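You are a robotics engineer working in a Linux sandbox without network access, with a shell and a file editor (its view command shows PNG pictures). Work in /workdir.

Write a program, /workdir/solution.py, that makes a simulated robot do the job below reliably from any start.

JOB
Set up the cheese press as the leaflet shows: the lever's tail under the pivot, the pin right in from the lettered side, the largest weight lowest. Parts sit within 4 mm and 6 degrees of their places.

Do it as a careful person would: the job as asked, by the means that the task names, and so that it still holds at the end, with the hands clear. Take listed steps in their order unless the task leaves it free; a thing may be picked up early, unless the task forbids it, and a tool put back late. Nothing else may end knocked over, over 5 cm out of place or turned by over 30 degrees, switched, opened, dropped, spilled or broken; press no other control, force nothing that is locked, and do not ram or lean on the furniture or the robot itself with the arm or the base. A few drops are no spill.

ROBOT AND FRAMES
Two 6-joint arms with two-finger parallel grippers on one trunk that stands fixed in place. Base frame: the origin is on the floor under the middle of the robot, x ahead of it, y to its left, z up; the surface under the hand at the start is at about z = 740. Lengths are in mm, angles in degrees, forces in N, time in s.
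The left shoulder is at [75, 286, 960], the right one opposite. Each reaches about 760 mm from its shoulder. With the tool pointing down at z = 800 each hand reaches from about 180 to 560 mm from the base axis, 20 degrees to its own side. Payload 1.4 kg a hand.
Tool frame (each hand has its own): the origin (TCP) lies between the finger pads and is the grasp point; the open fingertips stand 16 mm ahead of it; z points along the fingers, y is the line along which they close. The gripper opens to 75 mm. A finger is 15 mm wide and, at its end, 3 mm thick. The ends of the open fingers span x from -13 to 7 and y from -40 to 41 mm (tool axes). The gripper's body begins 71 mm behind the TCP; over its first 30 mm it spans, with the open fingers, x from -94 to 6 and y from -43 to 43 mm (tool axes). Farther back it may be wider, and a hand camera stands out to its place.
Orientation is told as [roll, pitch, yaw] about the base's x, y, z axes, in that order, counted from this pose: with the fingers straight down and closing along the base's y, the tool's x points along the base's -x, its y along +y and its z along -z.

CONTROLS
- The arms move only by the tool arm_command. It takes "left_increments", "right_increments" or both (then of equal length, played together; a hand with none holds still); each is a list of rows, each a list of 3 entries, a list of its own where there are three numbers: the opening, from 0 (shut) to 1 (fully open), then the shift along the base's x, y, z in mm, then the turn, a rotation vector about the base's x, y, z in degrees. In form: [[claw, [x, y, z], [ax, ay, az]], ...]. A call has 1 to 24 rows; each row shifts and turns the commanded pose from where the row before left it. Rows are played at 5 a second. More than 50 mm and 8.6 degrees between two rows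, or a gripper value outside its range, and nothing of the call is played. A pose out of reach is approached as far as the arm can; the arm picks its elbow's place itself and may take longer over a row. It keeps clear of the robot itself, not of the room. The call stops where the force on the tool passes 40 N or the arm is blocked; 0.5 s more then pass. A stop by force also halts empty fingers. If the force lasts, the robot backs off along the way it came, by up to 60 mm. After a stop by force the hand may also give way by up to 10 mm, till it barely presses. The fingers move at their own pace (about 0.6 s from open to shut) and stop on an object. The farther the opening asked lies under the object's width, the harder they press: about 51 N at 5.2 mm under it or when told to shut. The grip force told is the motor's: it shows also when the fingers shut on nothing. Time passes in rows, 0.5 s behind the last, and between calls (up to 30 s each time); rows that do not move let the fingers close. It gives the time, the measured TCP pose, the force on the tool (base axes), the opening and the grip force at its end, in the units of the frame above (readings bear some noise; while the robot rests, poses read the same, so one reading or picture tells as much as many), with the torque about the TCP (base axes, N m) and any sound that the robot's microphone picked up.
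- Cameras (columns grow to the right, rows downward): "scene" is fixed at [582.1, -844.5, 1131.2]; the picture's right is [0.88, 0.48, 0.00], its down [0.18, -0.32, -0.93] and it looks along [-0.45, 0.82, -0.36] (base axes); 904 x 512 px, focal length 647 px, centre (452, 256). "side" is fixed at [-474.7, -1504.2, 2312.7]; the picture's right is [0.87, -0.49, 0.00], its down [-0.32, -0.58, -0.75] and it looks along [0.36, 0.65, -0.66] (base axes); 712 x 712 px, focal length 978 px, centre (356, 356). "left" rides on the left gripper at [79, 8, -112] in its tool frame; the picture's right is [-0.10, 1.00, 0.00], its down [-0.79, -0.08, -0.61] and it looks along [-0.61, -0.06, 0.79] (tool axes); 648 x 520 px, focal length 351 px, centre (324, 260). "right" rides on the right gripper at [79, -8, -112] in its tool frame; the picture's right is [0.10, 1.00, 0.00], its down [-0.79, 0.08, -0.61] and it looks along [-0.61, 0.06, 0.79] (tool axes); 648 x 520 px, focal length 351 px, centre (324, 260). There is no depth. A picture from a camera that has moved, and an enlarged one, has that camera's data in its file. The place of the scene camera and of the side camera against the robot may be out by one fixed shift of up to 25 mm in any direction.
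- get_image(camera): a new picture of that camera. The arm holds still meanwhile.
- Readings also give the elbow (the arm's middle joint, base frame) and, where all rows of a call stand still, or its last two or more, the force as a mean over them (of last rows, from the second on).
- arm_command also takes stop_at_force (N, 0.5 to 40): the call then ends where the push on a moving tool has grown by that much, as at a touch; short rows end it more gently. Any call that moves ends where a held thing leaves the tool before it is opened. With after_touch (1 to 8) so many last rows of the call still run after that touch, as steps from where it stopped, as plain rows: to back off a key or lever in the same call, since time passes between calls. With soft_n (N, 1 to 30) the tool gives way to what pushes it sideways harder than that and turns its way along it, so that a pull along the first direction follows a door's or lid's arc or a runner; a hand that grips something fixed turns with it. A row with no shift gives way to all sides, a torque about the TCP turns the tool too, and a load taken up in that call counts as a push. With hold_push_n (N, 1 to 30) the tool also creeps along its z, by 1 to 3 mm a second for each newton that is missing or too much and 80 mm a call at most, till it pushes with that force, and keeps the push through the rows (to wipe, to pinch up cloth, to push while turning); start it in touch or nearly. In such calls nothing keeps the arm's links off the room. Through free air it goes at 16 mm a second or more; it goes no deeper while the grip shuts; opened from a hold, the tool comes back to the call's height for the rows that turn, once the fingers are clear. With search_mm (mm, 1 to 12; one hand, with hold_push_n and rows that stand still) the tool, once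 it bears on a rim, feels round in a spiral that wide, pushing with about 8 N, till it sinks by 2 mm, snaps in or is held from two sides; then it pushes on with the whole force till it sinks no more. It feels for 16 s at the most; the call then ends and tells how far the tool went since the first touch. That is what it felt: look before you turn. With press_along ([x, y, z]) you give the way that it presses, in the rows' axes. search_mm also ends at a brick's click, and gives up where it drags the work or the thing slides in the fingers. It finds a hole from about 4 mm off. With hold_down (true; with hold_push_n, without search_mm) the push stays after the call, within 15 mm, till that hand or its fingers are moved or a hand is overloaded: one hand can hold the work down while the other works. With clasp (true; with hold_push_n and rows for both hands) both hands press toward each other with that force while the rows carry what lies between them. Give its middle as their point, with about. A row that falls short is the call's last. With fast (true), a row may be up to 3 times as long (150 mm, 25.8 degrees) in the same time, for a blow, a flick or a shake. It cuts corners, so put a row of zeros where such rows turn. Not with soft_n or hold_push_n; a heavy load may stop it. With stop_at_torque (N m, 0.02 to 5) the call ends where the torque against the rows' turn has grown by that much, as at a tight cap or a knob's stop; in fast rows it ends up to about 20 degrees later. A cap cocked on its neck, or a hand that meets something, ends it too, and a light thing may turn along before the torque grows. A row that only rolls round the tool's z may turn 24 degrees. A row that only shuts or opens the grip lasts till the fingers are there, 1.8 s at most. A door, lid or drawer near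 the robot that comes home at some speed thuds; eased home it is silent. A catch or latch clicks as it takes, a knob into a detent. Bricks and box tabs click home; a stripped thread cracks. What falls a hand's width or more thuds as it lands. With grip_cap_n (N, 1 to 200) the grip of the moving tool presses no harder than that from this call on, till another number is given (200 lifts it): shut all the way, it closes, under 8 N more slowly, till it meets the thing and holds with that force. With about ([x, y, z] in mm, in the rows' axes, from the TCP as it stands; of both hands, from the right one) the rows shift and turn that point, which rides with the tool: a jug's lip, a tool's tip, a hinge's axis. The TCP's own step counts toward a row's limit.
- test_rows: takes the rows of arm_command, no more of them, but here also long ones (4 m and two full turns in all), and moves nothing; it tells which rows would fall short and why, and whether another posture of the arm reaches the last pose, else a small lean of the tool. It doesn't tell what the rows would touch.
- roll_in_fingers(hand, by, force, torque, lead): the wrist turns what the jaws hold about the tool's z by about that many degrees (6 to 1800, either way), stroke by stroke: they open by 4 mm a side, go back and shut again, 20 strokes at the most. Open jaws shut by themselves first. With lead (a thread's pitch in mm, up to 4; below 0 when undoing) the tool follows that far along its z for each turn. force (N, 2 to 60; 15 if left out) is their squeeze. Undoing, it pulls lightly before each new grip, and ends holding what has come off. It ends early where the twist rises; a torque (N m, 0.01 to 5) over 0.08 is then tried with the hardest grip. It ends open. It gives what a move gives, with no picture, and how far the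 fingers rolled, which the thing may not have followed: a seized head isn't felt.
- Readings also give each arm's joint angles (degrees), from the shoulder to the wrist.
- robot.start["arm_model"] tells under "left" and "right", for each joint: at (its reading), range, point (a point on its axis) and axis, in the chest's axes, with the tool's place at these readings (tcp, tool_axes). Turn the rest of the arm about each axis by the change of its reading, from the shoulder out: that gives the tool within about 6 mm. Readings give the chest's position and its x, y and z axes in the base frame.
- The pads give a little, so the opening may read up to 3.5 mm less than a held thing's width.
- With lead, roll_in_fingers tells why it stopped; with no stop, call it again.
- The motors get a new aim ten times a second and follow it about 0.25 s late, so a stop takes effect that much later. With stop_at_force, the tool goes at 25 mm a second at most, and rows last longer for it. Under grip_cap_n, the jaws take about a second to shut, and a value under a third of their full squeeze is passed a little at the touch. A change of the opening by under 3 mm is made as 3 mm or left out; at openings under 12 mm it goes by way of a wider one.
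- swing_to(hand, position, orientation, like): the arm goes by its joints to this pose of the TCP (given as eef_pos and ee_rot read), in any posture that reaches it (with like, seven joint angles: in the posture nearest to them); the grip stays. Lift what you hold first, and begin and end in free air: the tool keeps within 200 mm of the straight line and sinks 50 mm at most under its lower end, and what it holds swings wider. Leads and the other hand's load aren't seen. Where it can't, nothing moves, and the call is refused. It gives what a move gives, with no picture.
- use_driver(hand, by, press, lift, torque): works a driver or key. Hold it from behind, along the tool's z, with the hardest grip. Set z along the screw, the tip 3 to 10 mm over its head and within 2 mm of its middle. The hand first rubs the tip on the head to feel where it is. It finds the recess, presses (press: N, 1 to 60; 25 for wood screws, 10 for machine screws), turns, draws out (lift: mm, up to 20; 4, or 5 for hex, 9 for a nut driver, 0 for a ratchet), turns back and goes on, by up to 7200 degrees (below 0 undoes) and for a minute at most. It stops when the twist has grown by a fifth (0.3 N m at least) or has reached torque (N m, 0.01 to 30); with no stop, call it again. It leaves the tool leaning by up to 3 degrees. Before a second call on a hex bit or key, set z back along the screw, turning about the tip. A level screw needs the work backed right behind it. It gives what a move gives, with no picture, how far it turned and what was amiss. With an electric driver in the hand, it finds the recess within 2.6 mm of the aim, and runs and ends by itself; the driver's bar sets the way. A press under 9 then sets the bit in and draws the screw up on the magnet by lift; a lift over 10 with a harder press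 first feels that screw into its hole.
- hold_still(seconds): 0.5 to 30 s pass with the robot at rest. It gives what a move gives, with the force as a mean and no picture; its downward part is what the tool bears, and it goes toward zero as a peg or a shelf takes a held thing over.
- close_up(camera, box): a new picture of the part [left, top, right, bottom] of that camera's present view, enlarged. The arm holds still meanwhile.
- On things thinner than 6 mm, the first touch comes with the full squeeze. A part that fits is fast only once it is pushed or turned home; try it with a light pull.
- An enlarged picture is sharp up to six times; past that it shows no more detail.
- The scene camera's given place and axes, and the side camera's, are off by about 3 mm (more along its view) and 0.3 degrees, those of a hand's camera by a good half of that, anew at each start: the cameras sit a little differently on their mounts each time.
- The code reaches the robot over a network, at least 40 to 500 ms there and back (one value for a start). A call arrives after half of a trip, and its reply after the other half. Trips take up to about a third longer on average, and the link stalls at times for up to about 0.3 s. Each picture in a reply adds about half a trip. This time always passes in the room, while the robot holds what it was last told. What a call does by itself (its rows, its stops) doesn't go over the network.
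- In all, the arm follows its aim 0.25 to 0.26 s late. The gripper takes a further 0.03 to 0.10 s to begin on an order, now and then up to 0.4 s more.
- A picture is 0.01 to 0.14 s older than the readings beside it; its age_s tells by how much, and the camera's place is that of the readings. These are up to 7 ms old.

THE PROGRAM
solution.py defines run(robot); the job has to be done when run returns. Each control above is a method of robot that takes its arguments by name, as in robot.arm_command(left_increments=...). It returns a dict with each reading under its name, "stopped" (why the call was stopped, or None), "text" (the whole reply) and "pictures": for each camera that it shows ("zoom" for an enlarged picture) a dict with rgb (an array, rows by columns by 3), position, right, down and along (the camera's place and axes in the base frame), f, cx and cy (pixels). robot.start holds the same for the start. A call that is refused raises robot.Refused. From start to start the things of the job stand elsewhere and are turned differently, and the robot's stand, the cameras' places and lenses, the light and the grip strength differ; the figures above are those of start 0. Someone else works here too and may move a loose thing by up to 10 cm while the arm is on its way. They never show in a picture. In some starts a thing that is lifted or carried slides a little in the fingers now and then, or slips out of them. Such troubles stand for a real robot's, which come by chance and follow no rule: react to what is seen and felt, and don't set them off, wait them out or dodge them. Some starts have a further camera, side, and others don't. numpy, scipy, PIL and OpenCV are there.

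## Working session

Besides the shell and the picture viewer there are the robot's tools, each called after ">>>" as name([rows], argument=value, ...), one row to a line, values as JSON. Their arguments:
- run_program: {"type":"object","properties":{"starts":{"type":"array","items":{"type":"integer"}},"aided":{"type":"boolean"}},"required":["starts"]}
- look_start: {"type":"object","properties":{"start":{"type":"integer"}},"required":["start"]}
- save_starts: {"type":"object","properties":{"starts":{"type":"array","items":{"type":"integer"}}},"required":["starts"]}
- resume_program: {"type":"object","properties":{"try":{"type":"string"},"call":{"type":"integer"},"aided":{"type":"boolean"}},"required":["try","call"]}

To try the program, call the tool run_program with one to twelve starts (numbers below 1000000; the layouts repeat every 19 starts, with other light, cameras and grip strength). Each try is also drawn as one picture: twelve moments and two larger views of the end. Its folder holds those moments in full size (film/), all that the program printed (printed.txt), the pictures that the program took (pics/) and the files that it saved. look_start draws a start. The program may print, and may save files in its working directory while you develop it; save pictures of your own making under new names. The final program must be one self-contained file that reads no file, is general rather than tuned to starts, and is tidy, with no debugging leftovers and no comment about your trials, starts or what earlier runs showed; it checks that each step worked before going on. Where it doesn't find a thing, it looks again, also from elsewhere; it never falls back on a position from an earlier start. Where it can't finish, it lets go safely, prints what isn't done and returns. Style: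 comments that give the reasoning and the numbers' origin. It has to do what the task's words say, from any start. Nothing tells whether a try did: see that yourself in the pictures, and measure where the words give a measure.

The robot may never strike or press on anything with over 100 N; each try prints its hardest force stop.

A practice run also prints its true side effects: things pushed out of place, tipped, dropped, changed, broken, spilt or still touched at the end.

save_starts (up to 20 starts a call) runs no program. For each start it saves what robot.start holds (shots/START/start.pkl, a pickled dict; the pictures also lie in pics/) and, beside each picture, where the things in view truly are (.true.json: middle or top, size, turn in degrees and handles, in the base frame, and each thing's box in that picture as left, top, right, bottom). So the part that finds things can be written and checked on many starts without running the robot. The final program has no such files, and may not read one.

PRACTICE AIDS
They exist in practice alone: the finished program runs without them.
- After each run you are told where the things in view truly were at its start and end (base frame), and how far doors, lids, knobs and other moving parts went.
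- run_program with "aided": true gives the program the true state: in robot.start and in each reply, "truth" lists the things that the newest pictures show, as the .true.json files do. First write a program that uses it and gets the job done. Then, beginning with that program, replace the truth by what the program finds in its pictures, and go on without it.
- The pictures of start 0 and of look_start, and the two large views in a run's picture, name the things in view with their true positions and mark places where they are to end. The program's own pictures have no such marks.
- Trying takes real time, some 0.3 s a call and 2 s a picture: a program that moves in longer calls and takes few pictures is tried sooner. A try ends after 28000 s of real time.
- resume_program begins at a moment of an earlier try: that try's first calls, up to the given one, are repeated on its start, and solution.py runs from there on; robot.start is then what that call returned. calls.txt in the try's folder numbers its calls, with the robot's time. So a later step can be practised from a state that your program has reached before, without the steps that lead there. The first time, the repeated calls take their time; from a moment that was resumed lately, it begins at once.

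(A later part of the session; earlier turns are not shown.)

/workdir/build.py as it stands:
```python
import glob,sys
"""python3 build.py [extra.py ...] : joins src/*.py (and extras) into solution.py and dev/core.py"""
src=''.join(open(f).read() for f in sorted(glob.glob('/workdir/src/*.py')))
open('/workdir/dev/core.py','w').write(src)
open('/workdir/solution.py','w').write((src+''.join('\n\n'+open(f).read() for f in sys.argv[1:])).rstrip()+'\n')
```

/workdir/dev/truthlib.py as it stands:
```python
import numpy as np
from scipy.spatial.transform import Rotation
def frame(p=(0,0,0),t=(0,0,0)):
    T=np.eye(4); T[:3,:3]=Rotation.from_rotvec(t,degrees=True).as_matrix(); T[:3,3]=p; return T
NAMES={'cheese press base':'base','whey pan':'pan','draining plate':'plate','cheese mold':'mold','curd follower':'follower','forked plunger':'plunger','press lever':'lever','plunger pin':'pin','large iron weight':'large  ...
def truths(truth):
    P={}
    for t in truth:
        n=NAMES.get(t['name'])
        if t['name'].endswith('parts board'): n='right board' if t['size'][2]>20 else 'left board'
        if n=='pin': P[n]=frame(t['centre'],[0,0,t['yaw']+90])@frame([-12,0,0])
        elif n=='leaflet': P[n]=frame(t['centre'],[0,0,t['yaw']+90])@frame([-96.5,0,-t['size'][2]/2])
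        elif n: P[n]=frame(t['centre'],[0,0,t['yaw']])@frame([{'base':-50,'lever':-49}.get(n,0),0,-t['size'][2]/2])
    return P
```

```bash
cd /workdir; cat src/b_models.py src/h_planner.py
```

```text
# ------------------------------------------------------------------------------------------ models
# All sizes of the kit and of the hand were measured in enlarged pictures.  A thing's origin is the
# middle of its foot, unless its function says otherwise.

def rectangle(x0, x1, y, z):
    return [[x0, -y, z], [x1, -y, z], [x1, y, z], [x0, y, z]]


def base_shape():
    """Origin on the table under the mold's axis; x runs along the lever, the lettered side is -y."""
    s = Shape().box([-109.7, -75, 0], [210.8, 75, 21], 12)
    s.path(rectangle(-109.7, 210.8, 75, 20.8), closed=True).path(rectangle(-109.7, 210.6, 74.8, 0), 0.3, True)
    # The post: its slot is 18 wide, begins at z = 127 and has a back wall at x = -98.
    s.box([-110, -24.5, 22], [-70, 24.5, 127], 10).box([-110, -9, 127], [-98, 9, 185], 10)
    s.box([-110, -24.5, 127], [-70, -9, 185], 10).box([-110, 9, 127], [-70, 24.5, 185], 10)
    half = [(-110, 24.5), (-70, 24.5), (-70, 9), (-98, 9)]
    s.path([[x, y, 185] for x, y in half] + [[x, -y, 185] for x, y in half[::-1]], closed=True)
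    s.path([[-70, -9, 127], [-70, 9, 127]])
    pivot = frame([-83, 0, 168.5]) @ ALONG_Y
    s.tube(0, 5, -26.5, 26.5, pivot).side(5, -9, 5, 9, pivot)
    for sign in (1, -1):
        s.ring(5, sign * 26.3, 1.0, pivot)
        for x, y in half[:3]:
            s.path([[x, sign * y, 22], [x, sign * y, 185]], 1.0 if y > 9 else 0.5)
        for x in (-47.4, 47.4):
            peg = frame([x, sign * 47.4, 0])
            s.tube(0, 4, 22, 31, peg).side(4, 22, 4, 30.5, peg).ring(4, 22, 0.5, peg).ring(3.7, 30.4, 0.5, peg)
    return s


def pan_shape():
    s = Shape().drum(59, 62.1, 3.7, 18.7).tube(0, 59.5, 0, 4.5)
    return s.ring(59.1, 18.4).ring(58.9, 4.5, 0.3)


def plate_shape():
    s = Shape().drum(0, 57.4, 1.5, 5.8).drum(48, 50.9, 5.9, 21)
    return s.ring(48.2, 20.6, 0.6).ring(47.8, 5.9, 0.3)


def mold_shape():
    """The curd fills it up to z = 45."""
    s = Shape().drum(42.8, 46.5, 1, 68.6, 0.6).tube(0, 44, 0, 45)
    return s.ring(42.7, 67.4, 0.5)


def follower_shape():
    return Shape().drum(0, 42, 0.6, 12.1).drum(11.3, 20, 12.3, 36.2).ring(11.2, 34.8).ring(12.8, 36.2, 0.3)


def plunger_shape():
    """The lever passes along x; the holes lie along y at z = 62."""
    s = Shape().drum(0, 11, 0, 38).box([-13.7, -17, 38], [13.7, 17, 50])
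    s.box([-13.7, -17, 50], [13.7, -8.7, 76]).box([-13.7, 8.7, 50], [13.7, 17, 76])
    half = [(17, 38), (17, 76), (8.7, 76), (8.7, 50)]
    fork = half + [(-y, z) for y, z in half[::-1]]
    for x in (-13.7, 13.7):
        s.path([[x, y, z] for y, z in fork], closed=True)
    for y, z in fork:
        s.path([[-13.7, y, z], [13.7, y, z]])
    for y in (-17, -8.7, 8.7, 17):
        s.ring(4.0, y, 1.5, frame([0, 0, 62]) @ ALONG_Y)
    return s


def lever_shape():
    """Origin under its hole, x from the tail to the spike.  Its long edges weigh less: they fit either way round."""
    profile = [(195, 0), (195, 24), (-93.3, 24), (-97, 20), (-97, 0)]
    s = Shape().box([-93.3, -8, 0], [195, 8, 24]).hull([[x, y, z] for x, z in profile[2:] + [(-92, 0)] for y in (-8, 8)])
    for x, z in profile[:4]:
        s.path([[x, -8, z], [x, 8, z]], 1.0 if x > 0 else 0.6)
    for y in (-8, 8):
        for (x0, z0), (x1, z1), weight in zip(profile, profile[1:] + profile[:1], (1.0, 0.4, 0.6, 0.8, 0.25)):
            s.path([[x0, y, z0], [x1, y, z1]], weight)
        s.ring(4.3, y, 1.5, frame([0, 0, 12]) @ ALONG_Y)
    spike = frame([SPIKE, 0, 0])
    s.drum(0, 15, 24, 26, 0, spike).tube(0, 4, 26, 72, spike).side(4, 26, 4, 72, spike)
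    return s.ring(2.2, 74, 0.6, spike)


def pin_shape():
    """Origin on its axis under the head, x towards the tip.  The head's flats face z, and its ends are bevelled."""
    a = np.radians(np.arange(0, 360, 60))
    rings = [np.c_[np.full(6, x), r * np.cos(a), r * np.sin(a)]
             for x, r in ((-18, 9.6), (0, 9.6), (-17.2, 10.4), (-0.8, 10.4))]
    s = Shape().hull(np.vstack(rings)).path(rings[0], closed=True).path(rings[1], closed=True)
    for p, q in zip(*rings[2:]):
        s.path([p, q])
    s.skin = np.vstack([s.skin] + [rings[2] * [0, 0.99, 0.99] + x * X for x in (-15, -12, -9, -6, -3)])
    s.paint = s.skin[24:]   # the shank is of steel
    s.tube(0, 3.4, 0, 37, ALONG_X).tube(0, 1.4, 37, 42, ALONG_X).ring(1.4, 42, 1.5, ALONG_X)
    return s.side(3.4, 0, 3.4, 37, ALONG_X).side(3.4, 37, 1.4, 42, ALONG_X)


def weight_shape(radius):
    return Shape().drum(4.5, radius, 0, 14).ring(4.5, 12.5).ring(5.7, 14, 0.5)


def board_shape():
    s = Shape().box([-110, -150, 0], [110, 150, 10], 20)
    return s.path(rectangle(-110, 110, 150, 9.7), closed=True).path(rectangle(-110, 110, 150, 0.3), 0.3, True)


def holder_shape():
    """The ring on the right parts board that the plunger may stand in."""
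    return Shape().drum(12, 20, 0, 14).ring(12, 14)


def leaflet_shape():
    """Origin under the middle of the sheet's lower edge; the sheet leans back along x."""
    sheet = np.array([[0, -210, 4], [0, 210, 4], [151, 210, 264], [151, -210, 264]], float)
    s = Shape().hull(np.vstack([sheet, [[193, y, 0] for y in (-210, 0, 210)]])).path(sheet, closed=True)
    s.skin = np.array([[151 * h, y, 5 + 260 * h] for h in spaced(0.03, 0.97, 0.08) for y in spaced(-203, 203, 30)])
    return s


@lru_cache(maxsize=8)
def hand_shape(opening):
    """What the hand hides and shows, in the tool frame; a finger is a thin triangle with its back towards -x."""
    s = Shape().box([-100, -45, -100], [10, 45, -64], 40).tube(0, 32, -190, -100, frame([-45, 0, 0]))
    back = [(5.3, 0, 15.8), (-5.6, 0, 15.8), (-19, 0, 0.3), (-29.2, 0, -16), (-42, 0, -35.7)]
    side = [(5.3, 3.2, 13.8), (6.8, 5.6, -7.7), (7.4, 7, -15.7), (9.8, 17.8, -47.7)]
    waist = [back[3], side[2], (7.4, 0, -16), (-29.2, 3, -16)]
    root = [(10, 0, -64), (10, 22.5, -62), (-60, 0, -64), (-60, 22, -64)]
    for sign in (1, -1):
        tip, middle, end, back_edge, side_edge = ((np.array(corners) + Y * opening / 2) * [1, sign, 1]
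                                                  for corners in (back[:3] + side[:2], waist, root, back, side))
        s.hull(np.vstack([tip, middle])).hull(np.vstack([middle, end])).path(back_edge).path(side_edge)
    return s


def hand_balls(opening, side):
    """The hand with its camera as balls (x, y, z, radius) in the tool frame."""
    balls = []
    for z in (14.2, 11, 7, 2, -3, -9, -16, -24, -33, -43, -55):
        half = np.interp(-z, [-14, 8, 16, 55], [1.6, 2.8, 3.5, 11])
        back = np.interp(-z, [-15.8, -0.3, 16, 29, 40, 45], [-6, -19.5, -32, -50, -72, -96])
        front = np.interp(-z, [-14, 55], [5.3, 10])
        for x in spaced(back + half, front - half, max(5, 2 * half)):
            balls += [(x, sign * (opening / 2 + half), z, half) for sign in (1, -1)]
    balls += [(x, y, -80, 18) for x in (-90, -63, -37, -10) for y in (-33, 0, 33)]
    balls += [(-45, 0, z, 33) for z in (-115, -145, -175)] + [(-90, 0, -110, 20)]
    balls += [(x, 4 * side, -125, 8) for x in (0, 15, 30, 45, 60, 72)] + [(89, 9 * side, -123, 18)]
    return np.array(balls, float)


SPIKE = 170.0   # the spike's place along the lever
WEIGHTS = {'large weight': 29.0, 'medium weight': 24.0, 'small weight': 19.0}
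SHAPES = {'base': base_shape(), 'pan': pan_shape(), 'plate': plate_shape(), 'mold': mold_shape(),
          'follower': follower_shape(), 'plunger': plunger_shape(), 'lever': lever_shape(), 'pin': pin_shape(),
          **{name: weight_shape(radius) for name, radius in WEIGHTS.items()},
          'left board': board_shape(), 'right board': board_shape(), 'holder': holder_shape(),
          'leaflet': leaflet_shape()}
ROUND = ('pan', 'plate', 'mold', 'follower', 'holder', *WEIGHTS)
FLOORS = {'left board': (-110, 110, 150, 10), 'right board': (-110, 110, 150, 10), 'base': (-110, 210, 75, 22)}
# The blocks on the parts boards that the lever and the pin lie on or between, in the axes of those two.
RESTS = {'lever': Shape().box([-60, -17, 0], [-40, 17, 8]).box([100, -17, 0], [120, 17, 8]),
         'pin': Shape().box([21, -12, -9], [29, 12, -3.5])}
# The beam with the mast and the feet of both arms on it, in the chest's axes.  The beam is drawn 22 mm
# too large, because the robot's own guard keeps the hands that far from it.
TRUNK = Shape().box([-162, -472, -182], [162, 472, -73], 200).tube(0, 35, -95, 520)
TRUNK.tube(0, 55, -95, 40, frame([60, 300, 0])).tube(0, 55, -95, 40, frame([60, -300, 0]))

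# Colours as ranges of CIE L, a, b, wide enough for shade and for a camera's cast.  The table
# (a about -9) falls into none of them.
WOOD, GREY = ((25, 100), (-6, 14), (7, 45)), ((30, 100), (-4.5, 5), (-14, 13))
IRON, BROWN = ((8, 80), (-4.5, 5), (-16, 7)), ((12, 88), (5, 45), (3, 55))
BLUE, BRASS = ((8, 80), (-12, 25), (-70, -14)), ((20, 100), (-18, 18), (28, 95))
ANY = ((0, 100), (-128, 128), (-128, 128))
COLOURS = {'base': WOOD, 'pan': GREY, 'plate': BLUE, 'mold': GREY, 'follower': BROWN, 'plunger': WOOD,
           'lever': BROWN, 'pin': BRASS, **{name: IRON for name in WEIGHTS}, 'left board': WOOD,
           'right board': WOOD, 'holder': BROWN, 'leaflet': GREY, 'left': ANY, 'right': ANY}


# ---------------------------------------------------------------------------------------- planning

# A part goes home, turned by `pose`, or it is put down at `pose` to be taken again in another grip.
Plan = namedtuple('Plan', 'cost hand grip likeness home pose')


class Planner:
    """Chooses hands, grips and ways.  A cost of 1 is a slight drawback; one of 4 is near the limit."""
    REGRIP = 7.0    # the cost of putting a part down on the way
    WIDE = 20.0     # room wanted in passing: the arm's error, and the corners that it cuts

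    def __init__(self, world):
        self.world, self.fixtures = world, [(TRUNK, world.chest)]
        self.random = np.random.default_rng(0)

    def obstacles(self, skip):
        return self.fixtures + [(SHAPES[name], self.world.pose(name)) for name in self.world.things() if name != skip]

    @staticmethod
    def gaps(balls, obstacles):
        """Room round each ball (..., 4), told up to 30 mm."""
        centres, radii = balls[..., :3].reshape(-1, 3), balls[..., 3].ravel()
        gaps = np.minimum(centres[:, 2] - TABLE - radii, 30)
        for shape, pose in obstacles:
            near = norm(centres - apply(pose, shape.middle)) < shape.radius + radii + 30
            if near.any():
                gaps[near] = np.minimum(gaps[near], shape.distance(apply(inv(pose), centres[near])) - radii[near])
        return gaps.reshape(balls.shape[:-1])

    def body(self, hand, joints, carried):
        """The arm's balls, with those that its tool carries, at these joint readings."""
        world, chain = self.world, self.world.chains[hand]
        true = world.bent(hand, joints)
        balls = np.concatenate([chain.balls(true), np.broadcast_to(carried, true.shape[:-1] + carried.shape)], -2)
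        balls[..., -len(carried):, :3] = apply(chain.tool(true), carried[:, :3])
        balls[..., :3] = apply(world.mean[hand + ' root'], balls[..., :3])
        return balls

    def strain(self, hand, tools):
        """The cost of holding the tool at these poses, for the joints' limits and the arm's reach."""
        joints, spare = self.world.joints_for(hand, tools)
        freedom = self.world.chains[hand].freedom(joints)
        cost = ((15 - freedom).clip(0) / 7) ** 2 + ((35 - spare).clip(0) / 16) ** 2
        return np.where((freedom < 2.5) | (spare < 4), np.inf, cost), joints

    def handling(self, hand, name, routes, grips, opening):
        """The cost of each route (r, s, 4, 4) of a part in each grip, with the move to or from its last pose."""
        costs, obstacles = np.full((len(routes), len(grips)), np.inf), self.obstacles(name)
        for index, grip in enumerate(grips):
            tools = routes @ grip.pose
            strain, joints = self.strain(hand, np.concatenate([tools, backed(tools[:, -1:], HOVER)], 1))
            able = np.isfinite(strain).all(1)
            if able.any():
                carried = hand_balls(opening(grip.width), HANDS[hand])
                balls = self.body(hand, joints[able], carried)
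                gaps = self.gaps(balls, obstacles)
                if opening is opening_to_take:
                    own = SHAPES[name].distance(apply(grip.pose, carried[:, :3])) - carried[:, 3]
                    gaps[..., -len(own):] = np.minimum(gaps[..., -len(own):], own + 5)
                # The fingertips are steered by sight; the farther a part is from them, the more room it needs.
                far = norm(balls[0, 0, :, :3] - apply(tools[able][0, 0], TIPS[0]))
                wanted, least = np.minimum(0.15 * far - 1, self.WIDE), np.minimum(0.04 * far - 2, 5)
                lack = ((wanted - gaps) / (wanted - least)).max((1, 2)).clip(0)
                costs[able, index] = np.where(lack > 1, np.inf, 4 * lack ** 2 + strain[able].max(1))
        return costs

    def spots(self, name):
        """Poses in which a part can stand firmly on the boards or on the table between them."""
        world, shape = self.world, SHAPES[name]
        covered = np.vstack([apply(world.pose(floor), SHAPES[floor].skin) for floor in FLOORS if floor in world.mean])
        low, high = covered.min(0) + 25, covered.max(0) - 25
        places = np.stack(np.meshgrid(spaced(low[0], high[0], 35), spaced(low[1], high[1], 35), 0), -1).reshape(-1, 3)
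        places[:, 2] = world.floor(places)
        level = world.floor(places[:, None] + circle(min(shape.radius, 45), 0, 15)) == places[:, 2:]
        rests = spin(np.arange(0, 360, 20)) @ frame(-np.r_[shape.middle[:2], shape.skin[:, 2].min()])
        poses = np.array([frame(place) @ rest for place in places[level.all(1)] for rest in rests])
        # Raised by 15 mm, a part is still within 12 mm of any block that it would stand on or touch.
        skin = apply(poses, thinned(shape.skin, 120)) + 15 * Z
        bounds = ConvexHull(covered[:, :2]).equations
        within = (skin[..., :2] @ bounds[:, :2].T + bounds[:, 2]).max((1, 2)) < -5
        return poses[within & (self.gaps(np.insert(skin, 3, 0, -1), self.obstacles(name)).min(1) > 12)]

    def choose(self, name, holder=None, home=True, whim=0):
        """The best way on for a part that lies about, or that a hand holds in a grip (hand, grip).

        With a whim, costs are changed by chance, so that what has failed is not simply repeated.
        """
        world, grips, like = self.world, GRIPS[name], likenesses(name)
        starts = {}     # for each hand: grips, their costs at the start, and the likenesses that give those
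        if holder:
            starts[holder[0]] = [holder[1]], np.zeros(1), like[:1]
        for hand in () if holder else HANDS:
            costs = self.handling(hand, name, (world.pose(name) @ like)[:, None], grips, opening_to_take)
            costs += whim * self.random.random(costs.shape) + whim * self.random.random(len(grips))
            starts[hand] = grips, costs.min(0) + [grip.cost for grip in grips], like[costs.argmin(0)]

        def best(routes, extras, poses, home):
            plans = [Plan(np.inf, *[None] * 5)]
            for hand, (grips, costs, likes) in starts.items():
                able = np.flatnonzero(np.isfinite(costs) & [grip.firm or not home for grip in grips])
                totals = self.handling(hand, name, routes, [grips[i] for i in able], opening_to_leave)
                totals += costs[able] + extras[:, None]
                if totals.size:
                    route, grip = np.unravel_index(totals.argmin(), totals.shape)
                    plans.append(Plan(totals.min(), hand, grips[able[grip]], likes[able[grip]], home, poses[route]))
            return min(plans, key=lambda plan: plan.cost)

        plans = []
        if home:
            turns, extras = liberties(name)
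            routes = thinned(np.array([stop.pose for stop in route_home(world, name)]), 4) @ turns[:, None]
            plans.append(best(routes, extras, turns, True))
        if not home or plans[0].cost > self.REGRIP:
            spots = self.spots(name)[:, None]
            onward = np.full(len(spots), np.inf if home else 0)
            for hand in HANDS if home else ():
                ends = (self.handling(hand, name, routes, grips, opening_to_leave) + extras[:, None]).min(0)
                able = np.flatnonzero(np.isfinite(ends) & [grip.firm for grip in grips])
                again = self.handling(hand, name, spots, [grips[i] for i in able], opening_to_take)
                totals = again + ends[able] + [grips[i].cost for i in able]
                onward = np.minimum(onward, totals.min(1, initial=np.inf))
            spots, onward = spots[np.isfinite(onward)], onward[np.isfinite(onward)]
            way = norm(spots[:, 0, :3, 3] - world.pose(name)[:3, 3]) / 1000
            plans.append(best(spots, onward + way + self.REGRIP, spots[:, 0], False))
        plan = min(plans, key=lambda plan: plan.cost)
        if not np.isfinite(plan.cost):
            raise Failure(f'no hand can reach the {name} and bring it on')
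        return plan

    def way(self, hand, tool, opening, load=None):
        """Joint readings by way of which the tool comes to a pose: the lowest clear ones, or the least tight."""
        world, chain = self.world, self.world.chains[hand]
        other = next(name for name in HANDS if name != hand)
        parked = self.body(other, world.posture[other][0], hand_balls(75, HANDS[other]))
        obstacles = self.obstacles(load) + [(Balls(parked), frame())]
        carried = np.vstack([hand_balls(width, HANDS[hand]) for width in {opening, round(world.posture[hand][1])}])
        if load:
            skin = apply(world.relative(load, hand)[0], thinned(SHAPES[load].skin, 150))
            carried = np.vstack([carried, np.insert(skin, 3, 0, -1)])
        tools = np.array([world.pose(hand), tool])

        def lifted(pose, pull, height):
            """Joint readings for the pose at a height, leaning outwards if it is hard to reach there."""
            pose = frame([pull, 0, height - pose[2, 3]]) @ pose
            leans = np.arange(0, 41, 5)
            axis = unit(np.cross(pose[:3, 3] - chain.points[0], Z))
            strain, joints = self.strain(hand, hinge(pose[:3, 3], axis, leans) @ pose)
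            return joints[(strain + (leans / 20) ** 2).argmin()] if np.isfinite(strain).any() else None

        ends = np.array([world.posture[hand][0], world.joints_for(hand, tool)[0].clip(chain.low + 2, chain.high - 2)])
        end_balls = self.body(hand, ends, carried)
        end_gaps = self.gaps(end_balls, obstacles)
        ways, top = [ends], tools[:, 2, 3].max()
        for pull in (0, -50, 50, -100):
            for height in np.arange(top, max(top + 70, 1040), 22):
                ups = [lifted(pose, pull, height) for pose in tools]
                if all(up is not None for up in ups):
                    ways.append(np.array([ends[0], *ups, ends[1]]))
        best, least = None, np.inf
        for way in ways:
            joints = np.vstack([np.linspace(a, b, 2 + int(abs(b - a).max() / 2)) for a, b in zip(way, way[1:])])
            balls = self.body(hand, joints, carried)
            # Near either end a ball needs no more room than it has there.
            wanted = (end_gaps[:, None] - 2 + 0.3 * (norm(balls[..., :3] - end_balls[:, None, :, :3]) - 40).clip(0)).min(0)
            lack = (np.minimum(wanted, self.WIDE) - self.gaps(balls, obstacles)).max()
            if lack < least - 1:
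                best, least = way, lack
            if least < 1:
                break
        if least > 0.75 * self.WIDE:
            raise Failure(f'the {hand} arm has no clear way')
        return best
```

```bash
cd /workdir; for r in 017_start9 017_start7 017_start4 017_start5; do echo == $r; grep -n "== take\|HOME\|== bring" runs/$r/log.txt | cut -c1-110; done; sed -n '273,277p' runs/017_start9/calls.txt | cut -c1-120
```

```text
== 017_start9
16: 179  51.4 c25 == take pan
23: 225 101.1 c35 == bring pan
41: 276 132.0 c55    HOME pan true [ 0.9 -1.4 22. ] est-true [-0.2  1.1  0.3] turn [  -0.6   -1.4 -164.5]
42: 276 132.0 c55 == take plate
49: 308 158.5 c67 == bring plate
79: 392 204.1 c100    HOME plate true [ 2.   0.5 26. ] est-true [-0.4  0.7  1. ] turn [   0.8   -1.7 -165. ]
80: 392 204.1 c100 == take mold
87: 428 232.6 c112 == bring mold
109: 491 267.5 c135    HOME mold true [ 0.   1.6 31. ] est-true [1.5 0.1 0.7] turn [   0.2    0.1 -134.7]
110: 491 267.5 c135 == take follower
117: 524 290.9 c145 == bring follower
149: 613 334.1 c178    HOME follower true [-1.   0.7 76. ] est-true [ 1. -0.  2.] turn [ -0.2  -0.5 -75.1]
150: 613 334.1 c178 == take plunger
157: 641 352.5 c187 == bring plunger
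183: 728 389.8 c213    HOME plunger true [-0.1 -0.4 88. ] est-true [0.3 0.4 0.5] turn [ 0.2 -0.   0.4]
184: 728 389.8 c213 == take lever
192: 764 417.6 c227 == bring lever
245: 961 489.6 c276    HOME lever true [  3.    0.9 137. ] est-true [-2.   0.6  2.4] turn [-0.1  0.5  0.3]
246: 961 489.6 c276 == take pin
253:1021 528.5 c287 == bring pin
263:1077 556.5 c296 == take pin
270:1104 573.8 c305 == bring pin
357:1388 684.9 c380 == take pin
382:1460 732.0 c400 == bring pin
701:2435 1102.3 c662 == bring pin
860:2834 1258.1 c771 == take pin
878:2915 1310.6 c794 == bring pin
1007:3334 1558.5 c931 == take pin
== 017_start7
16: 129  51.7 c25 == take pan
23: 177  98.3 c34 == bring pan
43: 238 131.7 c56    HOME pan true [ 1.  -1.9 22. ] est-true [ 0.1  0.4 -1.5] turn [-0.5 -0.1 -0.1]
44: 238 131.7 c56 == take plate
51: 264 153.5 c67 == bring plate
75: 327 188.8 c93    HOME plate true [ 1.  -1.9 26. ] est-true [-0.3  1.  -0.4] turn [  -0.2   -0.5 -150. ]
76: 327 188.8 c93 == take mold
83: 364 217.7 c105 == bring mold
103: 420 246.2 c125    HOME mold true [ 1.  -0.9 31. ] est-true [-0.3  0.6 -0. ] turn [-0.2 -0.  44.6]
104: 420 246.2 c125 == take follower
111: 454 268.6 c135 == bring follower
133: 525 304.6 c158    HOME follower true [ 1.  -1.9 76. ] est-true [-0.7  0.3  0.2] turn [-0.4  0.  29.9]
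134: 525 304.6 c158 == take plunger
146: 570 331.7 c171 == take plunger
153: 598 349.5 c180 == bring plunger
175: 669 381.6 c202    HOME plunger true [ 0.  -0.9 88. ] est-true [0.  0.8 0.7] turn [-0.1 -0.2 -0.1]
176: 669 381.6 c202 == take lever
184: 700 409.4 c216 == bring lever
232: 872 477.6 c265    HOME lever true [  1.    1.1 137. ] est-true [-0.4  0.4  2. ] turn [-0.2  0.7  1.1]
233: 872 477.6 c265 == take pin
241: 930 518.2 c279 == bring pin
251: 988 548.5 c289 == take pin
259:1015 566.5 c300 == bring pin
501:1872 873.9 c513 == bring pin
783:2594 1137.9 c690 == bring pin
982:3331 1406.8 c893 == take pin
997:3421 1443.3 c911 == bring pin
1024:3552 1480.4 c937 == take pin
1039:3668 1520.8 c957 == bring pin
1070:3816 1562.1 c987 == take pin
1086:3923 1621.8 c1013 == bring pin
1113:4021 1657.8 c1039 == take pin
1128:4120 1711.9 c1061 == bring pin
1155:4226 1751.0 c1088 == take pin
1165:4266 1775.7 c1101 == take pin
1180:4343 1809.6 c1119 == bring pin
1496:5532 2084.5 c1312 == bring pin
== 017_start4
16: 163  57.4 c24 == take pan
23: 212 111.0 c34 == bring pan
53: 303 162.4 c65    HOME pan true [-0.2  0.5 22. ] est-true [-0.4 -0.4  0.8] turn [  -0.1   -0.2 -120.3]
54: 303 162.4 c65 == take plate
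61: 332 188.1 c75 == bring plate
79: 389 221.0 c93    HOME plate true [-1.1 -0.6 26. ] est-true [ 0.3  0.1 -1. ] turn [   1.     0.4 -149.9]
80: 389 221.0 c93 == take mold
87: 422 243.6 c102 == bring mold
121: 530 301.6 c137    HOME mold true [-0.2  0.5 31. ] est-true [1.1 0.5 1.1] turn [   1.9    0.2 -150. ]
122: 530 301.6 c137 == take follower
130: 571 335.9 c150 == bring follower
156: 652 379.9 c176    HOME follower true [-0.2  0.5 76. ] est-true [ 0.2  0.1 -0.2] turn [-0.1  0.  30.3]
157: 652 379.9 c176 == take plunger
164: 681 400.2 c185 == bring plunger
194: 794 452.7 c215    HOME plunger true [-1.1 -0.6 88. ] est-true [1.3 0.3 0.4] turn [   0.1   -0.8 -179.9]
195: 794 452.7 c215 == take lever
202: 834 484.4 c226 == bring lever
212: 891 514.9 c236 == take lever
220: 937 553.1 c251 == bring lever
274:1172 652.4 c306    HOME lever true [  2.    0.1 137. ] est-true [-1.4  0.1  1.8] turn [ 0.5 -0.1  0.1]
275:1172 652.4 c306 == take pin
283:1239 696.0 c318 == bring pin
293:1303 728.4 c327 == take pin
300:1355 766.8 c340 == bring pin
459:1940 1043.2 c505 == bring pin
623:2582 1322.9 c673 == bring pin
787:3235 1599.6 c839 == bring pin
792:3246 1606.5 c841 == bring pin
802:3285 1631.5 c851 == take pin
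810:3316 1654.9 c862 == bring pin
928:3805 1892.8 c986 == take pin
936:3873 1948.7 c999 == bring pin
946:3936 1982.9 c1009 == take pin
953:3968 2012.2 c1020 == bring pin
== 017_start5
16: 218  55.8 c24 == take pan
23: 265 104.3 c33 == bring pan
41: 315 134.8 c51    HOME pan true [ 0.  -0.9 22. ] est-true [ 1.1  1.3 -0.2] turn [ 0.2  0.4 -0. ]
42: 315 134.8 c51 == take plate
49: 339 153.9 c60 == bring plate
67: 392 185.4 c78    HOME plate true [-1.  -0.9 26. ] est-true [ 1.2  1.  -0.6] turn [ -0.3   0.  -15.1]
68: 392 185.4 c78 == take mold
79: 435 217.7 c90 == take mold
86: 464 238.3 c99 == bring mold
106: 529 271.3 c119    HOME mold true [ 1.   0.1 31. ] est-true [-0.9  0.4  0.2] turn [  0.7   0.3 135. ]
107: 529 271.3 c119 == take follower
114: 561 292.2 c128 == bring follower
140: 646 334.7 c154    HOME follower true [-0.   1.1 76. ] est-true [0.5 0.3 0.1] turn [  0.5   0.1 119.5]
141: 646 334.7 c154 == take plunger
149: 678 358.6 c165 == bring plunger
181: 807 415.6 c198    HOME plunger true [ 0.9  3.1 88. ] est-true [ 0.3 -1.   2.1] turn [0.5 0.2 0.1]
182: 807 415.6 c198 == take lever
189: 845 444.4 c209 == bring lever
281:1235 596.3 c282 == take lever
301:1403 712.3 c310 == take lever
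311:1484 777.2 c319 == take lever
333:1622 884.7 c345 == take lever
340:1672 924.6 c355 == bring lever
350:1706 946.8 c365 == take lever
357:1728 965.0 c374 == bring lever
400:1849 1033.6 c416    HOME lever true [  2.  -1. 137.] est-true [-2.1  1.3  1.6] turn [0.5 0.5 0.1]
401:1849 1033.6 c416 == take pin
408:1881 1061.6 c427 == bring pin
602:2678 1385.4 c627 == bring pin
641:2844 1448.5 c666 == take pin
657:2920 1490.5 c686 == bring pin
690:3045 1545.4 c719 == take pin
705:3111 1585.3 c738 == bring pin
861:3682 1842.8 c900 == bring pin
1017:4228 2096.1 c1062 == bring pin
1170:4736 2323.5 c1207 == take pin
1187:4830 2386.9 c1232 == bring pin
1213:4910 2429.5 c1258    HOME pin true [  3.6 -13.2 150. ] est-true [ 1.1  1.3 -0. ] turn [ -9.1 -13.   95.3]
1214:4910 2429.5 c1258 == take large weight
1221:4950 2460.4 c1270 == bring large weight
1249:5051 2509.4 c1299    HOME large weight true [173.3  13.9 161. ] est-true [1.2 1.4 0.4] turn [  -1.3    0.
1250:5051 2509.4 c1299 == take medium weight
1257:5081 2535.5 c1310 == bring medium weight
1289:5182 2589.2 c1344    HOME medium weight true [173.3  14.9 174. ] est-true [0.6 0.4 1.9] turn [-0.   1.4 3
1290:5182 2589.2 c1344 == take small weight
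1297:5195 2597.3 c1347 == take small weight
1307:5227 2624.4 c1354 == take small weight
1315:5259 2650.8 c1366 == bring small weight
1462:5895 2869.3 c1517 == bring small weight
1598:6467 3063.4 c1657 == bring small weight
1748:7052 3277.4 c1811 == bring small weight
1758:7086 3305.6 c1822 == take small weight
1765:7114 3326.0 c1831 == bring small weight
1789:7175 3368.7 c1856    HOME small weight true [175.3  17.8 188. ] est-true [0.  1.8 0.6] turn [ 0.2  1.4 34
273 483.2 s get_image
274 485.8 s arm_command
275 489.6 s arm_command
276 489.7 s get_image
277 508.5 s arm_command
```

```bash
cd /workdir; cat src/e_belief.py src/f_world.py
```

```text
# ------------------------------------------------------------------------------------------ belief

def tool_pose(reading, hand):
    turn = Rotation.from_euler('xyz', reading[hand + '_ee_rot'], degrees=True).as_matrix()
    return frame(reading[hand + '_eef_pos'], turn @ DOWN)


def camera_pose(picture):
    return frame(picture['position'], np.transpose([picture['right'], picture['down'], picture['along']]))


def spread(shift, turn):
    """Covariance of a pose from the standard deviations (one or three) of its shift and its turn."""
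    return np.diag(np.r_[np.ones(3) * shift, np.ones(3) * turn] ** 2)


class Belief:
    """A Kalman filter over a tree of poses: things, tools and cameras, each given against its parent.

    A tool hangs on its arm's root by the joint readings, which are off by an offset and by a sag that
    grows with the load's lever.  What these two do not explain is the tool's own small pose.
    """
    WOBBLE = spread(1.0, 0.25)  # what was left when such a model was fitted to pictures of the kit
    GATE = 45.0                 # chi-square of up to six values; past it a measurement is no mere noise

    def __init__(self, start):
        self.chest = frame(start['chest position'], np.transpose(start['chest axes']))
        self.chains = {hand: Chain(start['arm_model'][hand], self.chest) for hand in HANDS}
        self.posture = self.posture_of(start)
        self.mean, self.parent, self.slot, self.cov = {}, {}, {}, np.zeros((0, 0))
        # Spreads follow the task's figures for the cameras and the readings.
        self.set('scene camera', camera_pose(start['pictures']['scene']), spread(15, 0.3))
        for hand, side in HANDS.items():
            self.set(hand + ' root', frame(), spread(6, 0.3))
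            self.set(hand + ' offsets', np.zeros(6), spread(1.2, 3))
            self.set(hand + ' sag', np.zeros(6), spread(0.5, 0.5))
            self.set(hand, frame(), self.WOBBLE)
            mount = inv(tool_pose(start, hand)) @ camera_pose(start['pictures'][hand])
            self.set(hand + ' camera', mount, spread(1.8, 0.2), hand)
            # The tool's place is read about right in the middle of the work, whatever the offsets are.
            middle = frame([400, 300 * side, 880], DOWN)
            twists = self.jacobian(hand, self.chains[hand].solve(middle)[0])
            moves = twists[:3] + np.cross(twists[3:].T, middle[:3, 3]).T
            root = self.slot[hand + ' root'][:3]
            moves[:, root] = 0
            self.transform(root, np.eye(len(self.cov))[root] - moves)

    def posture_of(self, reading):
        """Joint angles and opening of each arm; the pose is read more finely than the joints are."""
        return {hand: (self.chains[hand].solve(tool_pose(reading, hand))[0], reading[hand + '_opening'])
                for hand in HANDS}

    def assume(self, posture):
        """Take up a new posture.

        A tool's own small pose is forgotten over some 15 degrees of joint travel, and a part of it
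        (the 0.3 mm of noise in the readings) with any move.
        """
        for hand in HANDS:
            travel = np.abs(posture[hand][0] - self.posture[hand][0]).max()
            kept = 0.95 * np.exp(-travel / 15) if travel > 0.005 else 1.0
            self.mean[hand] = between(frame(), self.mean[hand], kept)
            self.transform(self.slot[hand], kept * np.eye(len(self.cov))[self.slot[hand]])
            self.loosen(hand, (1 - kept ** 2) * self.WOBBLE)
        self.posture = posture

    def set(self, node, mean, cov, parent=None):
        """Enter a node anew, unrelated to the others."""
        if node not in self.slot:
            self.slot[node] = len(self.cov) + np.arange(6)
            self.cov = block_diag(self.cov, cov)
        self.cov[self.slot[node]] = self.cov[:, self.slot[node]] = 0
        self.mean[node], self.parent[node] = mean, parent
        self.loosen(node, cov)

    def loosen(self, node, cov, about=None):
        """Add doubt to a node's pose; its turn is about the node's origin, or about this point of its parent."""
        if about is not None:
            lever = twist_map(about - self.mean[node][:3, 3], np.eye(3))
            lever[3:, 3:] = np.eye(3)
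            cov = lever @ cov @ lever.T
        self.cov[np.ix_(self.slot[node], self.slot[node])] += cov

    def transform(self, slots, rows):
        """Make these errors linear functions of all errors."""
        self.cov[slots] = rows @ self.cov
        self.cov[:, slots] = self.cov @ rows.T

    def copy(self):
        twin = copy.copy(self)
        twin.mean, twin.parent, twin.slot, twin.cov = dict(self.mean), dict(self.parent), dict(self.slot), self.cov.copy()
        return twin

    def things(self):
        return [name for name in self.mean if name in SHAPES]

    def levers(self, hand, joints):
        """The lever of a load at the tool about each joint, in units of 400 mm."""
        points, axes = self.chains[hand].lines(joints)
        return (np.cross(self.chains[hand].tool(joints)[..., None, :3, 3] - points, -Z) * axes).sum(-1) / 400

    def bent(self, hand, joints):
        """The true joint angles for these readings."""
        return joints + self.mean[hand + ' offsets'] + self.mean[hand + ' sag'] * self.levers(hand, joints)

    def flange(self, hand, joints=None):
        joints = self.posture[hand][0] if joints is None else joints
        return self.mean[hand + ' root'] @ self.chains[hand].tool(self.bent(hand, joints))

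    def joints_for(self, hand, poses):
        """The joint readings at which the tool truly has these poses, and the reach to spare."""
        true, spare = self.chains[hand].solve(inv(self.mean[hand + ' root']) @ poses @ inv(self.mean[hand]))
        joints = true - self.mean[hand + ' offsets']
        return joints + true - self.bent(hand, joints), spare

    def parent_pose(self, node):
        return self.flange(node) if node in HANDS else self.pose(self.parent[node])

    def pose(self, node):
        return frame() if node is None else self.parent_pose(node) @ self.mean[node]

    def jacobian(self, node, joints=None):
        """Maps the errors of all nodes to this node's twist about the origin."""
        if node is None:
            return np.zeros((6, len(self.cov)))
        if node in HANDS:
            joints = self.posture[node][0] if joints is None else joints
            parent, root = self.flange(node, joints), self.mean[node + ' root']
            points, axes = self.chains[node].lines(self.bent(node, joints))
            points, axes = apply(root, points), np.radians(axes @ root[:3, :3].T)
            twists = self.jacobian(node + ' root')
            twists[:, self.slot[node + ' offsets']] = np.c_[np.cross(points, axes), axes].T
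            twists[:, self.slot[node + ' sag']] = twists[:, self.slot[node + ' offsets']] * self.levers(node, joints)
        else:
            parent, twists = self.parent_pose(node), self.jacobian(self.parent[node])
        twists[:, self.slot[node]] = twist_map(apply(parent, self.mean[node][:3, 3]), parent[:3, :3])
        return twists

    def relative(self, node, other):
        """A node's pose in another's axes, and the map from all errors to its shift and turn there."""
        pose, base = self.pose(node), self.pose(other)
        twists = self.jacobian(node) - self.jacobian(other)
        return inv(base) @ pose, np.linalg.solve(twist_map(pose[:3, 3], base[:3, :3]), twists)

    def attach(self, node, parent):
        """From now on the node moves with this parent."""
        self.mean[node], rows = self.relative(node, parent)
        self.parent[node] = parent
        self.transform(self.slot[node], rows)

    def relabel(self, node, likeness):
        """Turn a node's axes by one of its symmetries; what rests on it stays where it is."""
        children = [child for child in self.parent if self.parent[child] == node]
        for child in children:
            self.attach(child, None)
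        self.mean[node] = self.mean[node] @ likeness
        for child in children:
            self.attach(child, node)

    def update(self, node, other, at, slopes, offsets, noise):
        """Take in: slopes @ (the node's pose in the other's axes, less `at`) = offsets.  False if unlikely."""
        before = self.mean
        for rounds in range(3):
            pose, rows = self.relative(node, other)
            rows = slopes @ rows
            miss = offsets - slopes @ difference(at, pose) + (rows @ step if rounds else 0)
            weight = np.linalg.inv(rows @ self.cov @ rows.T + noise)
            gain = self.cov @ rows.T @ weight
            step = gain @ miss
            self.mean = {key: (nudged if mean.ndim == 2 else np.add)(mean, step[self.slot[key]])
                         for key, mean in before.items()}
        self.surprise = miss @ weight @ miss
        if self.surprise > self.GATE:
            self.mean = before
            return False
        self.cov = self.cov - gain @ rows @ self.cov
        self.cov = (self.cov + self.cov.T) / 2
        return True

    def observe(self, fit):
        """Take in a fit.  Its edges share errors of light and model, which more edges do not lessen."""
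        distance = norm(fit.at[:3, 3])
        sight = unit(fit.at[:3, 3])
        floor = spread(0.1 + 0.2 * distance / fit.view.focal, np.degrees(0.25 / fit.shape.radius))
        floor[:3, :3] += np.outer(sight, sight) * (0.2 * distance / fit.shape.radius) ** 2
        noise = np.eye(6) + fit.slopes @ floor @ fit.slopes.T
        return self.update(fit.name, fit.view.camera, fit.at, fit.slopes, fit.offsets, noise)

    def constrain(self, node, other, pose, shift, turn):
        """Take in that the node has this pose in the other's axes, within these standard deviations."""
        return self.update(node, other, pose, np.eye(6), np.zeros(6), spread(shift, turn))


# ------------------------------------------------------------------------------- finding and tracking

class World(Belief):
    """Finds the things in pictures and follows them."""
    GOOD = 0.5      # true fits mostly have a quality over 0.6, chance fits under 0.4
    SURE = 0.35     # the worth of one very good fit of a whole thing, or of two fair ones

    def solids(self, view, skip):
        """All that may stand in the way, in camera axes."""
        camera = inv(self.pose(view.camera))
        solids = [(SHAPES[name], camera @ self.pose(name), 0.5) for name in self.things() if name != skip]
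        for hand in HANDS:
            joints, opening = self.posture[hand]
            solids.append((Balls(self.chains[hand].balls(joints)), camera, 5))
            if hand != skip:
                solids.append((hand_shape(opening), camera @ self.pose(hand), 1 if hand in view.camera else 4))
        return solids + [(TRUNK, camera @ self.chest, 5)]

    def fit(self, view, name):
        pose, rows = self.relative(name, view.camera)
        cov = rows @ self.cov @ rows.T + spread(0.5, 0.4)
        return Fit(view, name, pose, cov, self.solids(view, name))

    def study(self, view):
        """Correct the belief from a picture; gives the fits of all things that should show in it.

        The plainest things go first: they correct the camera and so narrow the search for the rest.
        """
        self.assume(view.posture)
        camera = inv(self.pose(view.camera))
        lengths = {name: Outline(view, SHAPES[name], camera @ self.pose(name), self.solids(view, name), 60).length
                   for name in self.things()}
        names = [name for name in sorted(lengths, key=lengths.get, reverse=True) if lengths[name] > Fit.LEAST]
        fits = {}
        for name in names + names:
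            if name not in fits or not fits[name].taken and any(fit.taken for fit in fits.values()):
                fits[name] = fit = self.fit(view, name)
                fit.taken = fit.quality > self.GOOD and self.observe(fit)
        return fits

    def floor(self, points):
        """Height of what lies under these points: table, parts board or the press's board."""
        heights = np.full(points.shape[:-1], TABLE)
        for name, (x0, x1, y, z) in FLOORS.items():
            if name in self.mean:
                local = apply(inv(self.pose(name)), points)
                heights[(local[..., 0] > x0) & (local[..., 0] < x1) & (abs(local[..., 1]) < y)] = TABLE + z
        return heights

    def uncovered(self, view, name, height):
        """1 where the picture shows the level at this height, 0 where something known is in the way."""
        camera = self.pose(view.camera)
        pixels = np.stack(np.meshgrid(*(np.arange(2, size, 5) for size in view.size)), -1)
        rays = np.dstack([(pixels - view.centre) / view.focal, np.ones(pixels.shape[:2])])
        depths = (camera[2, 3] - height) / np.maximum(-rays @ camera[2, :3], 0.05)
        covered = hidden((rays * depths[..., None]).reshape(-1, 3), np.zeros(3), self.solids(view, name))
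        return cv2.resize(np.float32(~covered).reshape(depths.shape), tuple(view.size))

    def candidates(self, view, name, search):
        """Sweep the thing over a part of the table; gives the few poses that the picture supports best."""
        shape, camera, rests = SHAPES[name], inv(self.pose(view.camera)), search.rests
        step = np.clip(shape.radius / 11, 2.5, 14)
        grid = np.meshgrid(*(spaced(a, b, step) for a, b in zip(*search.area)), TABLE + search.level)
        places = np.stack(grid, -1).reshape(-1, 3)
        if name not in (*FLOORS, 'leaflet'):
            places[:, 2] = np.maximum(places[:, 2], self.floor(places))
        mask = self.uncovered(view, name, TABLE + search.level + 12 + apply(rests[0], shape.paint)[:, 2].mean())
        tint, found = np.dstack([view.colour(name) * mask, mask]), []
        around = np.vstack([circle(r * shape.radius, 0, 0.7 * shape.radius) for r in (0.2, 0.7)]) + Z * 10
        places = places[view.read(tint, view.project(apply(camera, places[:, None] + around)))[..., 0].any(1)]
        if not len(places):
            return [], step
        origins, cells = apply(camera, places), places[:, :2] // max(120, 1.5 * shape.radius) @ [1, 100]
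        for rest in rests:
            turned = frame(turn=camera[:3, :3]) @ rest
            skin = origins[:, None] + apply(turned, thinned(shape.paint, 16))
            coloured, seen = view.read(tint, view.project(skin)).mean(1).T
            likely = (seen > 0.25) & (coloured > 0.5 * seen)
            for cell in np.unique(cells[likely]):
                chosen = np.flatnonzero((cells == cell) & likely)
                middle = origins[chosen[norm(origins[chosen] - origins[chosen].mean(0)).argmin()]]
                outline = Outline(view, shape, frame(middle) @ turned, count=120)
                if outline.length > Fit.LEAST:
                    pixels = view.project(origins[chosen, None] + outline.points - middle)
                    scores = outline.edge_score(pixels, 0.7 * step * view.focal / norm(middle), mask)
                    scores = scores * np.sqrt(outline.share) + 0.3 * coloured[chosen] / seen[chosen]
                    found += [(scores[i], frame(places[chosen[i]]) @ rest) for i in np.argsort(-scores)[:3]]
        poses = []
        for _, pose in sorted(found, key=lambda entry: -entry[0])[:60]:
            corners = thinned(shape.skin, 8)
            if all(norm(apply(pose, corners) - apply(other, corners)).mean() > 3 * step for other in poses):
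                poses.append(pose)
        return poses[:4], step

    def find(self, name, views, searches, least=0.0, sweeps=None):
        """Search the pictures (or so many of them) for a thing, and enter it where all agree best, if well enough."""
        best, posture = None, self.posture
        for search, view in ((search, view) for search in searches for view in views[:sweeps]):
            self.assume(view.posture)
            poses, step = self.candidates(view, name, search)
            for pose in poses:
                twin, (height, tilt) = self.copy(), search.doubt
                twin.set(name, pose, spread([100, 100, height], [tilt, tilt, 8]))
                # Where it lies in the picture is known to a step, however far off the camera may be.
                twin.constrain(name, view.camera, twin.relative(name, view.camera)[0], [step, step, 3 * step], 90)
                merit = twin.support(view, name, 0.3)
                if merit:
                    merit += sum(twin.support(other, name, 0.15) for other in views if other is not view)
                # A search with more freedom always fits a little better, so it has to do clearly better.
                if merit > least * (1.25 if best and search is not winner else 1):
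                    best, least, winner = twin, merit, search
            if best and least > self.SURE:
                break
        if best:
            vars(self).update(vars(best))
        self.assume(posture)
        return best is not None

    def support(self, view, name, least):
        """Take in what a picture shows of one thing, if at least this share of it; gives how much that is worth."""
        self.assume(view.posture)
        fit = self.fit(view, name)
        taken = fit.quality > self.GOOD and fit.share > least and self.observe(fit)
        return (fit.quality - self.GOOD) * fit.share if taken else 0


# Poses in which a thing may rest, the standard deviations of its height and tilt from them, the corners of
# the area to sweep, and the height over the table of what it rests on, if that is no board.
Search = namedtuple('Search', 'rests doubt area level')
EVERYWHERE = ((120, -640), (820, 640))
# The turns by which a tall part falls over.  The lever then lies on its side, or on an edge and its collar.
FALLS = {'mold': [90 * X], 'plunger': [90 * X, 90 * Y], 'lever': [82 * X, -82 * X]}


def rests(name, tips=(0 * X,), step=None):
    """The thing tipped by each of these turns and set on a floor, at yaws that move its rim by a search step."""
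    shape, upright = SHAPES[name], not np.any(tips)
    period = 360 if not upright else 1 if name in ROUND else 180 if name == 'plunger' or 'board' in name else 360
    yaws = np.arange(0, period, step or np.clip(600 / shape.radius, 3, 10))
    poses = [spin(yaw) @ frame(turn=tip) for tip in tips for yaw in yaws]
    return [raised(pose, -apply(pose, shape.skin)[:, 2].min()) for pose in poses]


def searches(name, doubt=(2, 2), area=EVERYWHERE, level=0):
    """The ways in which a thing may lie, the likeliest first: on its foot, fallen over, or propped up."""
    found = [Search(rests(name), doubt, area, level)]
    if name in FALLS:
        found.append(Search(rests(name, FALLS[name]), np.hypot(doubt, (4, 5)), area, level))
    if name in ROUND:
        found.append(Search(rests(name, [12 * X, 24 * X, 36 * X], 30), np.hypot(doubt, (6, 7)), area, level))
    return found
```

```bash
cd /workdir; cat > dev/res.txt <<'E'
017_start9 275 pin
017_start7 264 pin
017_start4 305 pin
017_start5 415 pin
017_start5 197 lever
017_start9 212 lever
E
for p in "9 275" "7 264" "4 305" "5 415" "5 197" "9 212"; do set -- $p; grep "^$2 " runs/017_start$1/calls.txt | cut -c1-60; done; python3 build.py dev/hooks.py; ls -la solution.py
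```

```text
275 489.6 s arm_command
264 477.6 s arm_command
305 652.4 s arm_command
415 1033.6 s arm_command
197 415.6 s arm_command
212 389.8 s arm_command
-rw-r--r-- 1 agent agent 106604 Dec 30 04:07 solution.py
```

>>> resume_program(try="017_start9", call=275, aided=true)

```text
start 9: the program ran to its end; ended at 1198 s after 424 calls; force stops 0; side effects: none; picture: runs/020_start9/film.png
truly, at the start (base frame, mm): cheese press base middle [430.0, -45.0, 832.0], turned -87.0 degrees; whey pan middle [322.0, 238.0, 759.0], turned -91.0 degrees; draining plate middle [477.0, 236.0, 760.0], turned -91.0 degrees; cheese mold middle [320.0, -310.0, 784.0], turned -90.0 degrees; curd follower middle [435.0, -305.0, 768.0], turned -90.0 degrees; forked plunger middle [528.0, -335.0, 788.0], turned 19.0 degrees; press lever middle [398.0, 352.0, 787.0], turned -1.0 degrees; plunger pin middle [307.0, -417.0, 759.0], turned -90.0 degrees; large iron weight middle [385.0, -417.0, 757.0], turned -90.0 degrees; medium iron weight middle [457.0, -404.0, 757.0], turned 77.0 degrees; small iron weight middle [528.0, -413.0, 757.0], turned -94.0 degrees; cheese press parts board middle [398.0, 267.0, 749.0], turned -91.0 degrees; cheese press parts board middle [405.0, -355.0, 752.0], turned -90.0 degrees
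truly, at the end (base frame, mm): cheese press base middle [430.0, -45.0, 832.0], turned -87.0 degrees; whey pan middle [428.0, 5.0, 771.0], turned -59.0 degrees; draining plate middle [429.0, 6.0, 776.0], turned 169.0 degrees; cheese mold middle [429.0, 7.0, 805.0], turned 61.0 degrees; curd follower middle [428.0, 7.0, 833.0], turned -73.0 degrees; forked plunger middle [428.0, 7.0, 865.0], turned 94.0 degrees; press lever middle [430.0, -44.0, 913.0], turned -86.0 degrees; plunger pin middle [422.0, 5.0, 889.0], turned -87.0 degrees; large iron weight middle [438.0, -165.0, 907.0], turned 34.0 degrees; medium iron weight middle [438.0, -165.0, 921.0], turned 80.0 degrees; small iron weight middle [437.0, -166.0, 935.0], turned -166.0 degrees; cheese press parts board middle [405.0, -355.0, 752.0], turned -90.0 degrees; cheese press parts board middle [398.0, 267.0, 749.0], turned -91.0 degrees; blue t-shirt middle [585.0, -616.0, 768.0], its own corners (two of the hem, then the upper outer ends) [[522.0, -598.0, 742.0], [551.0, -685.0, 742.0], [581.0, -712.0, 741.0], [541.0, -534.0, 741.0]], the middle of its top edge [685.0, -637.0, 742.0], 20% lying open
```

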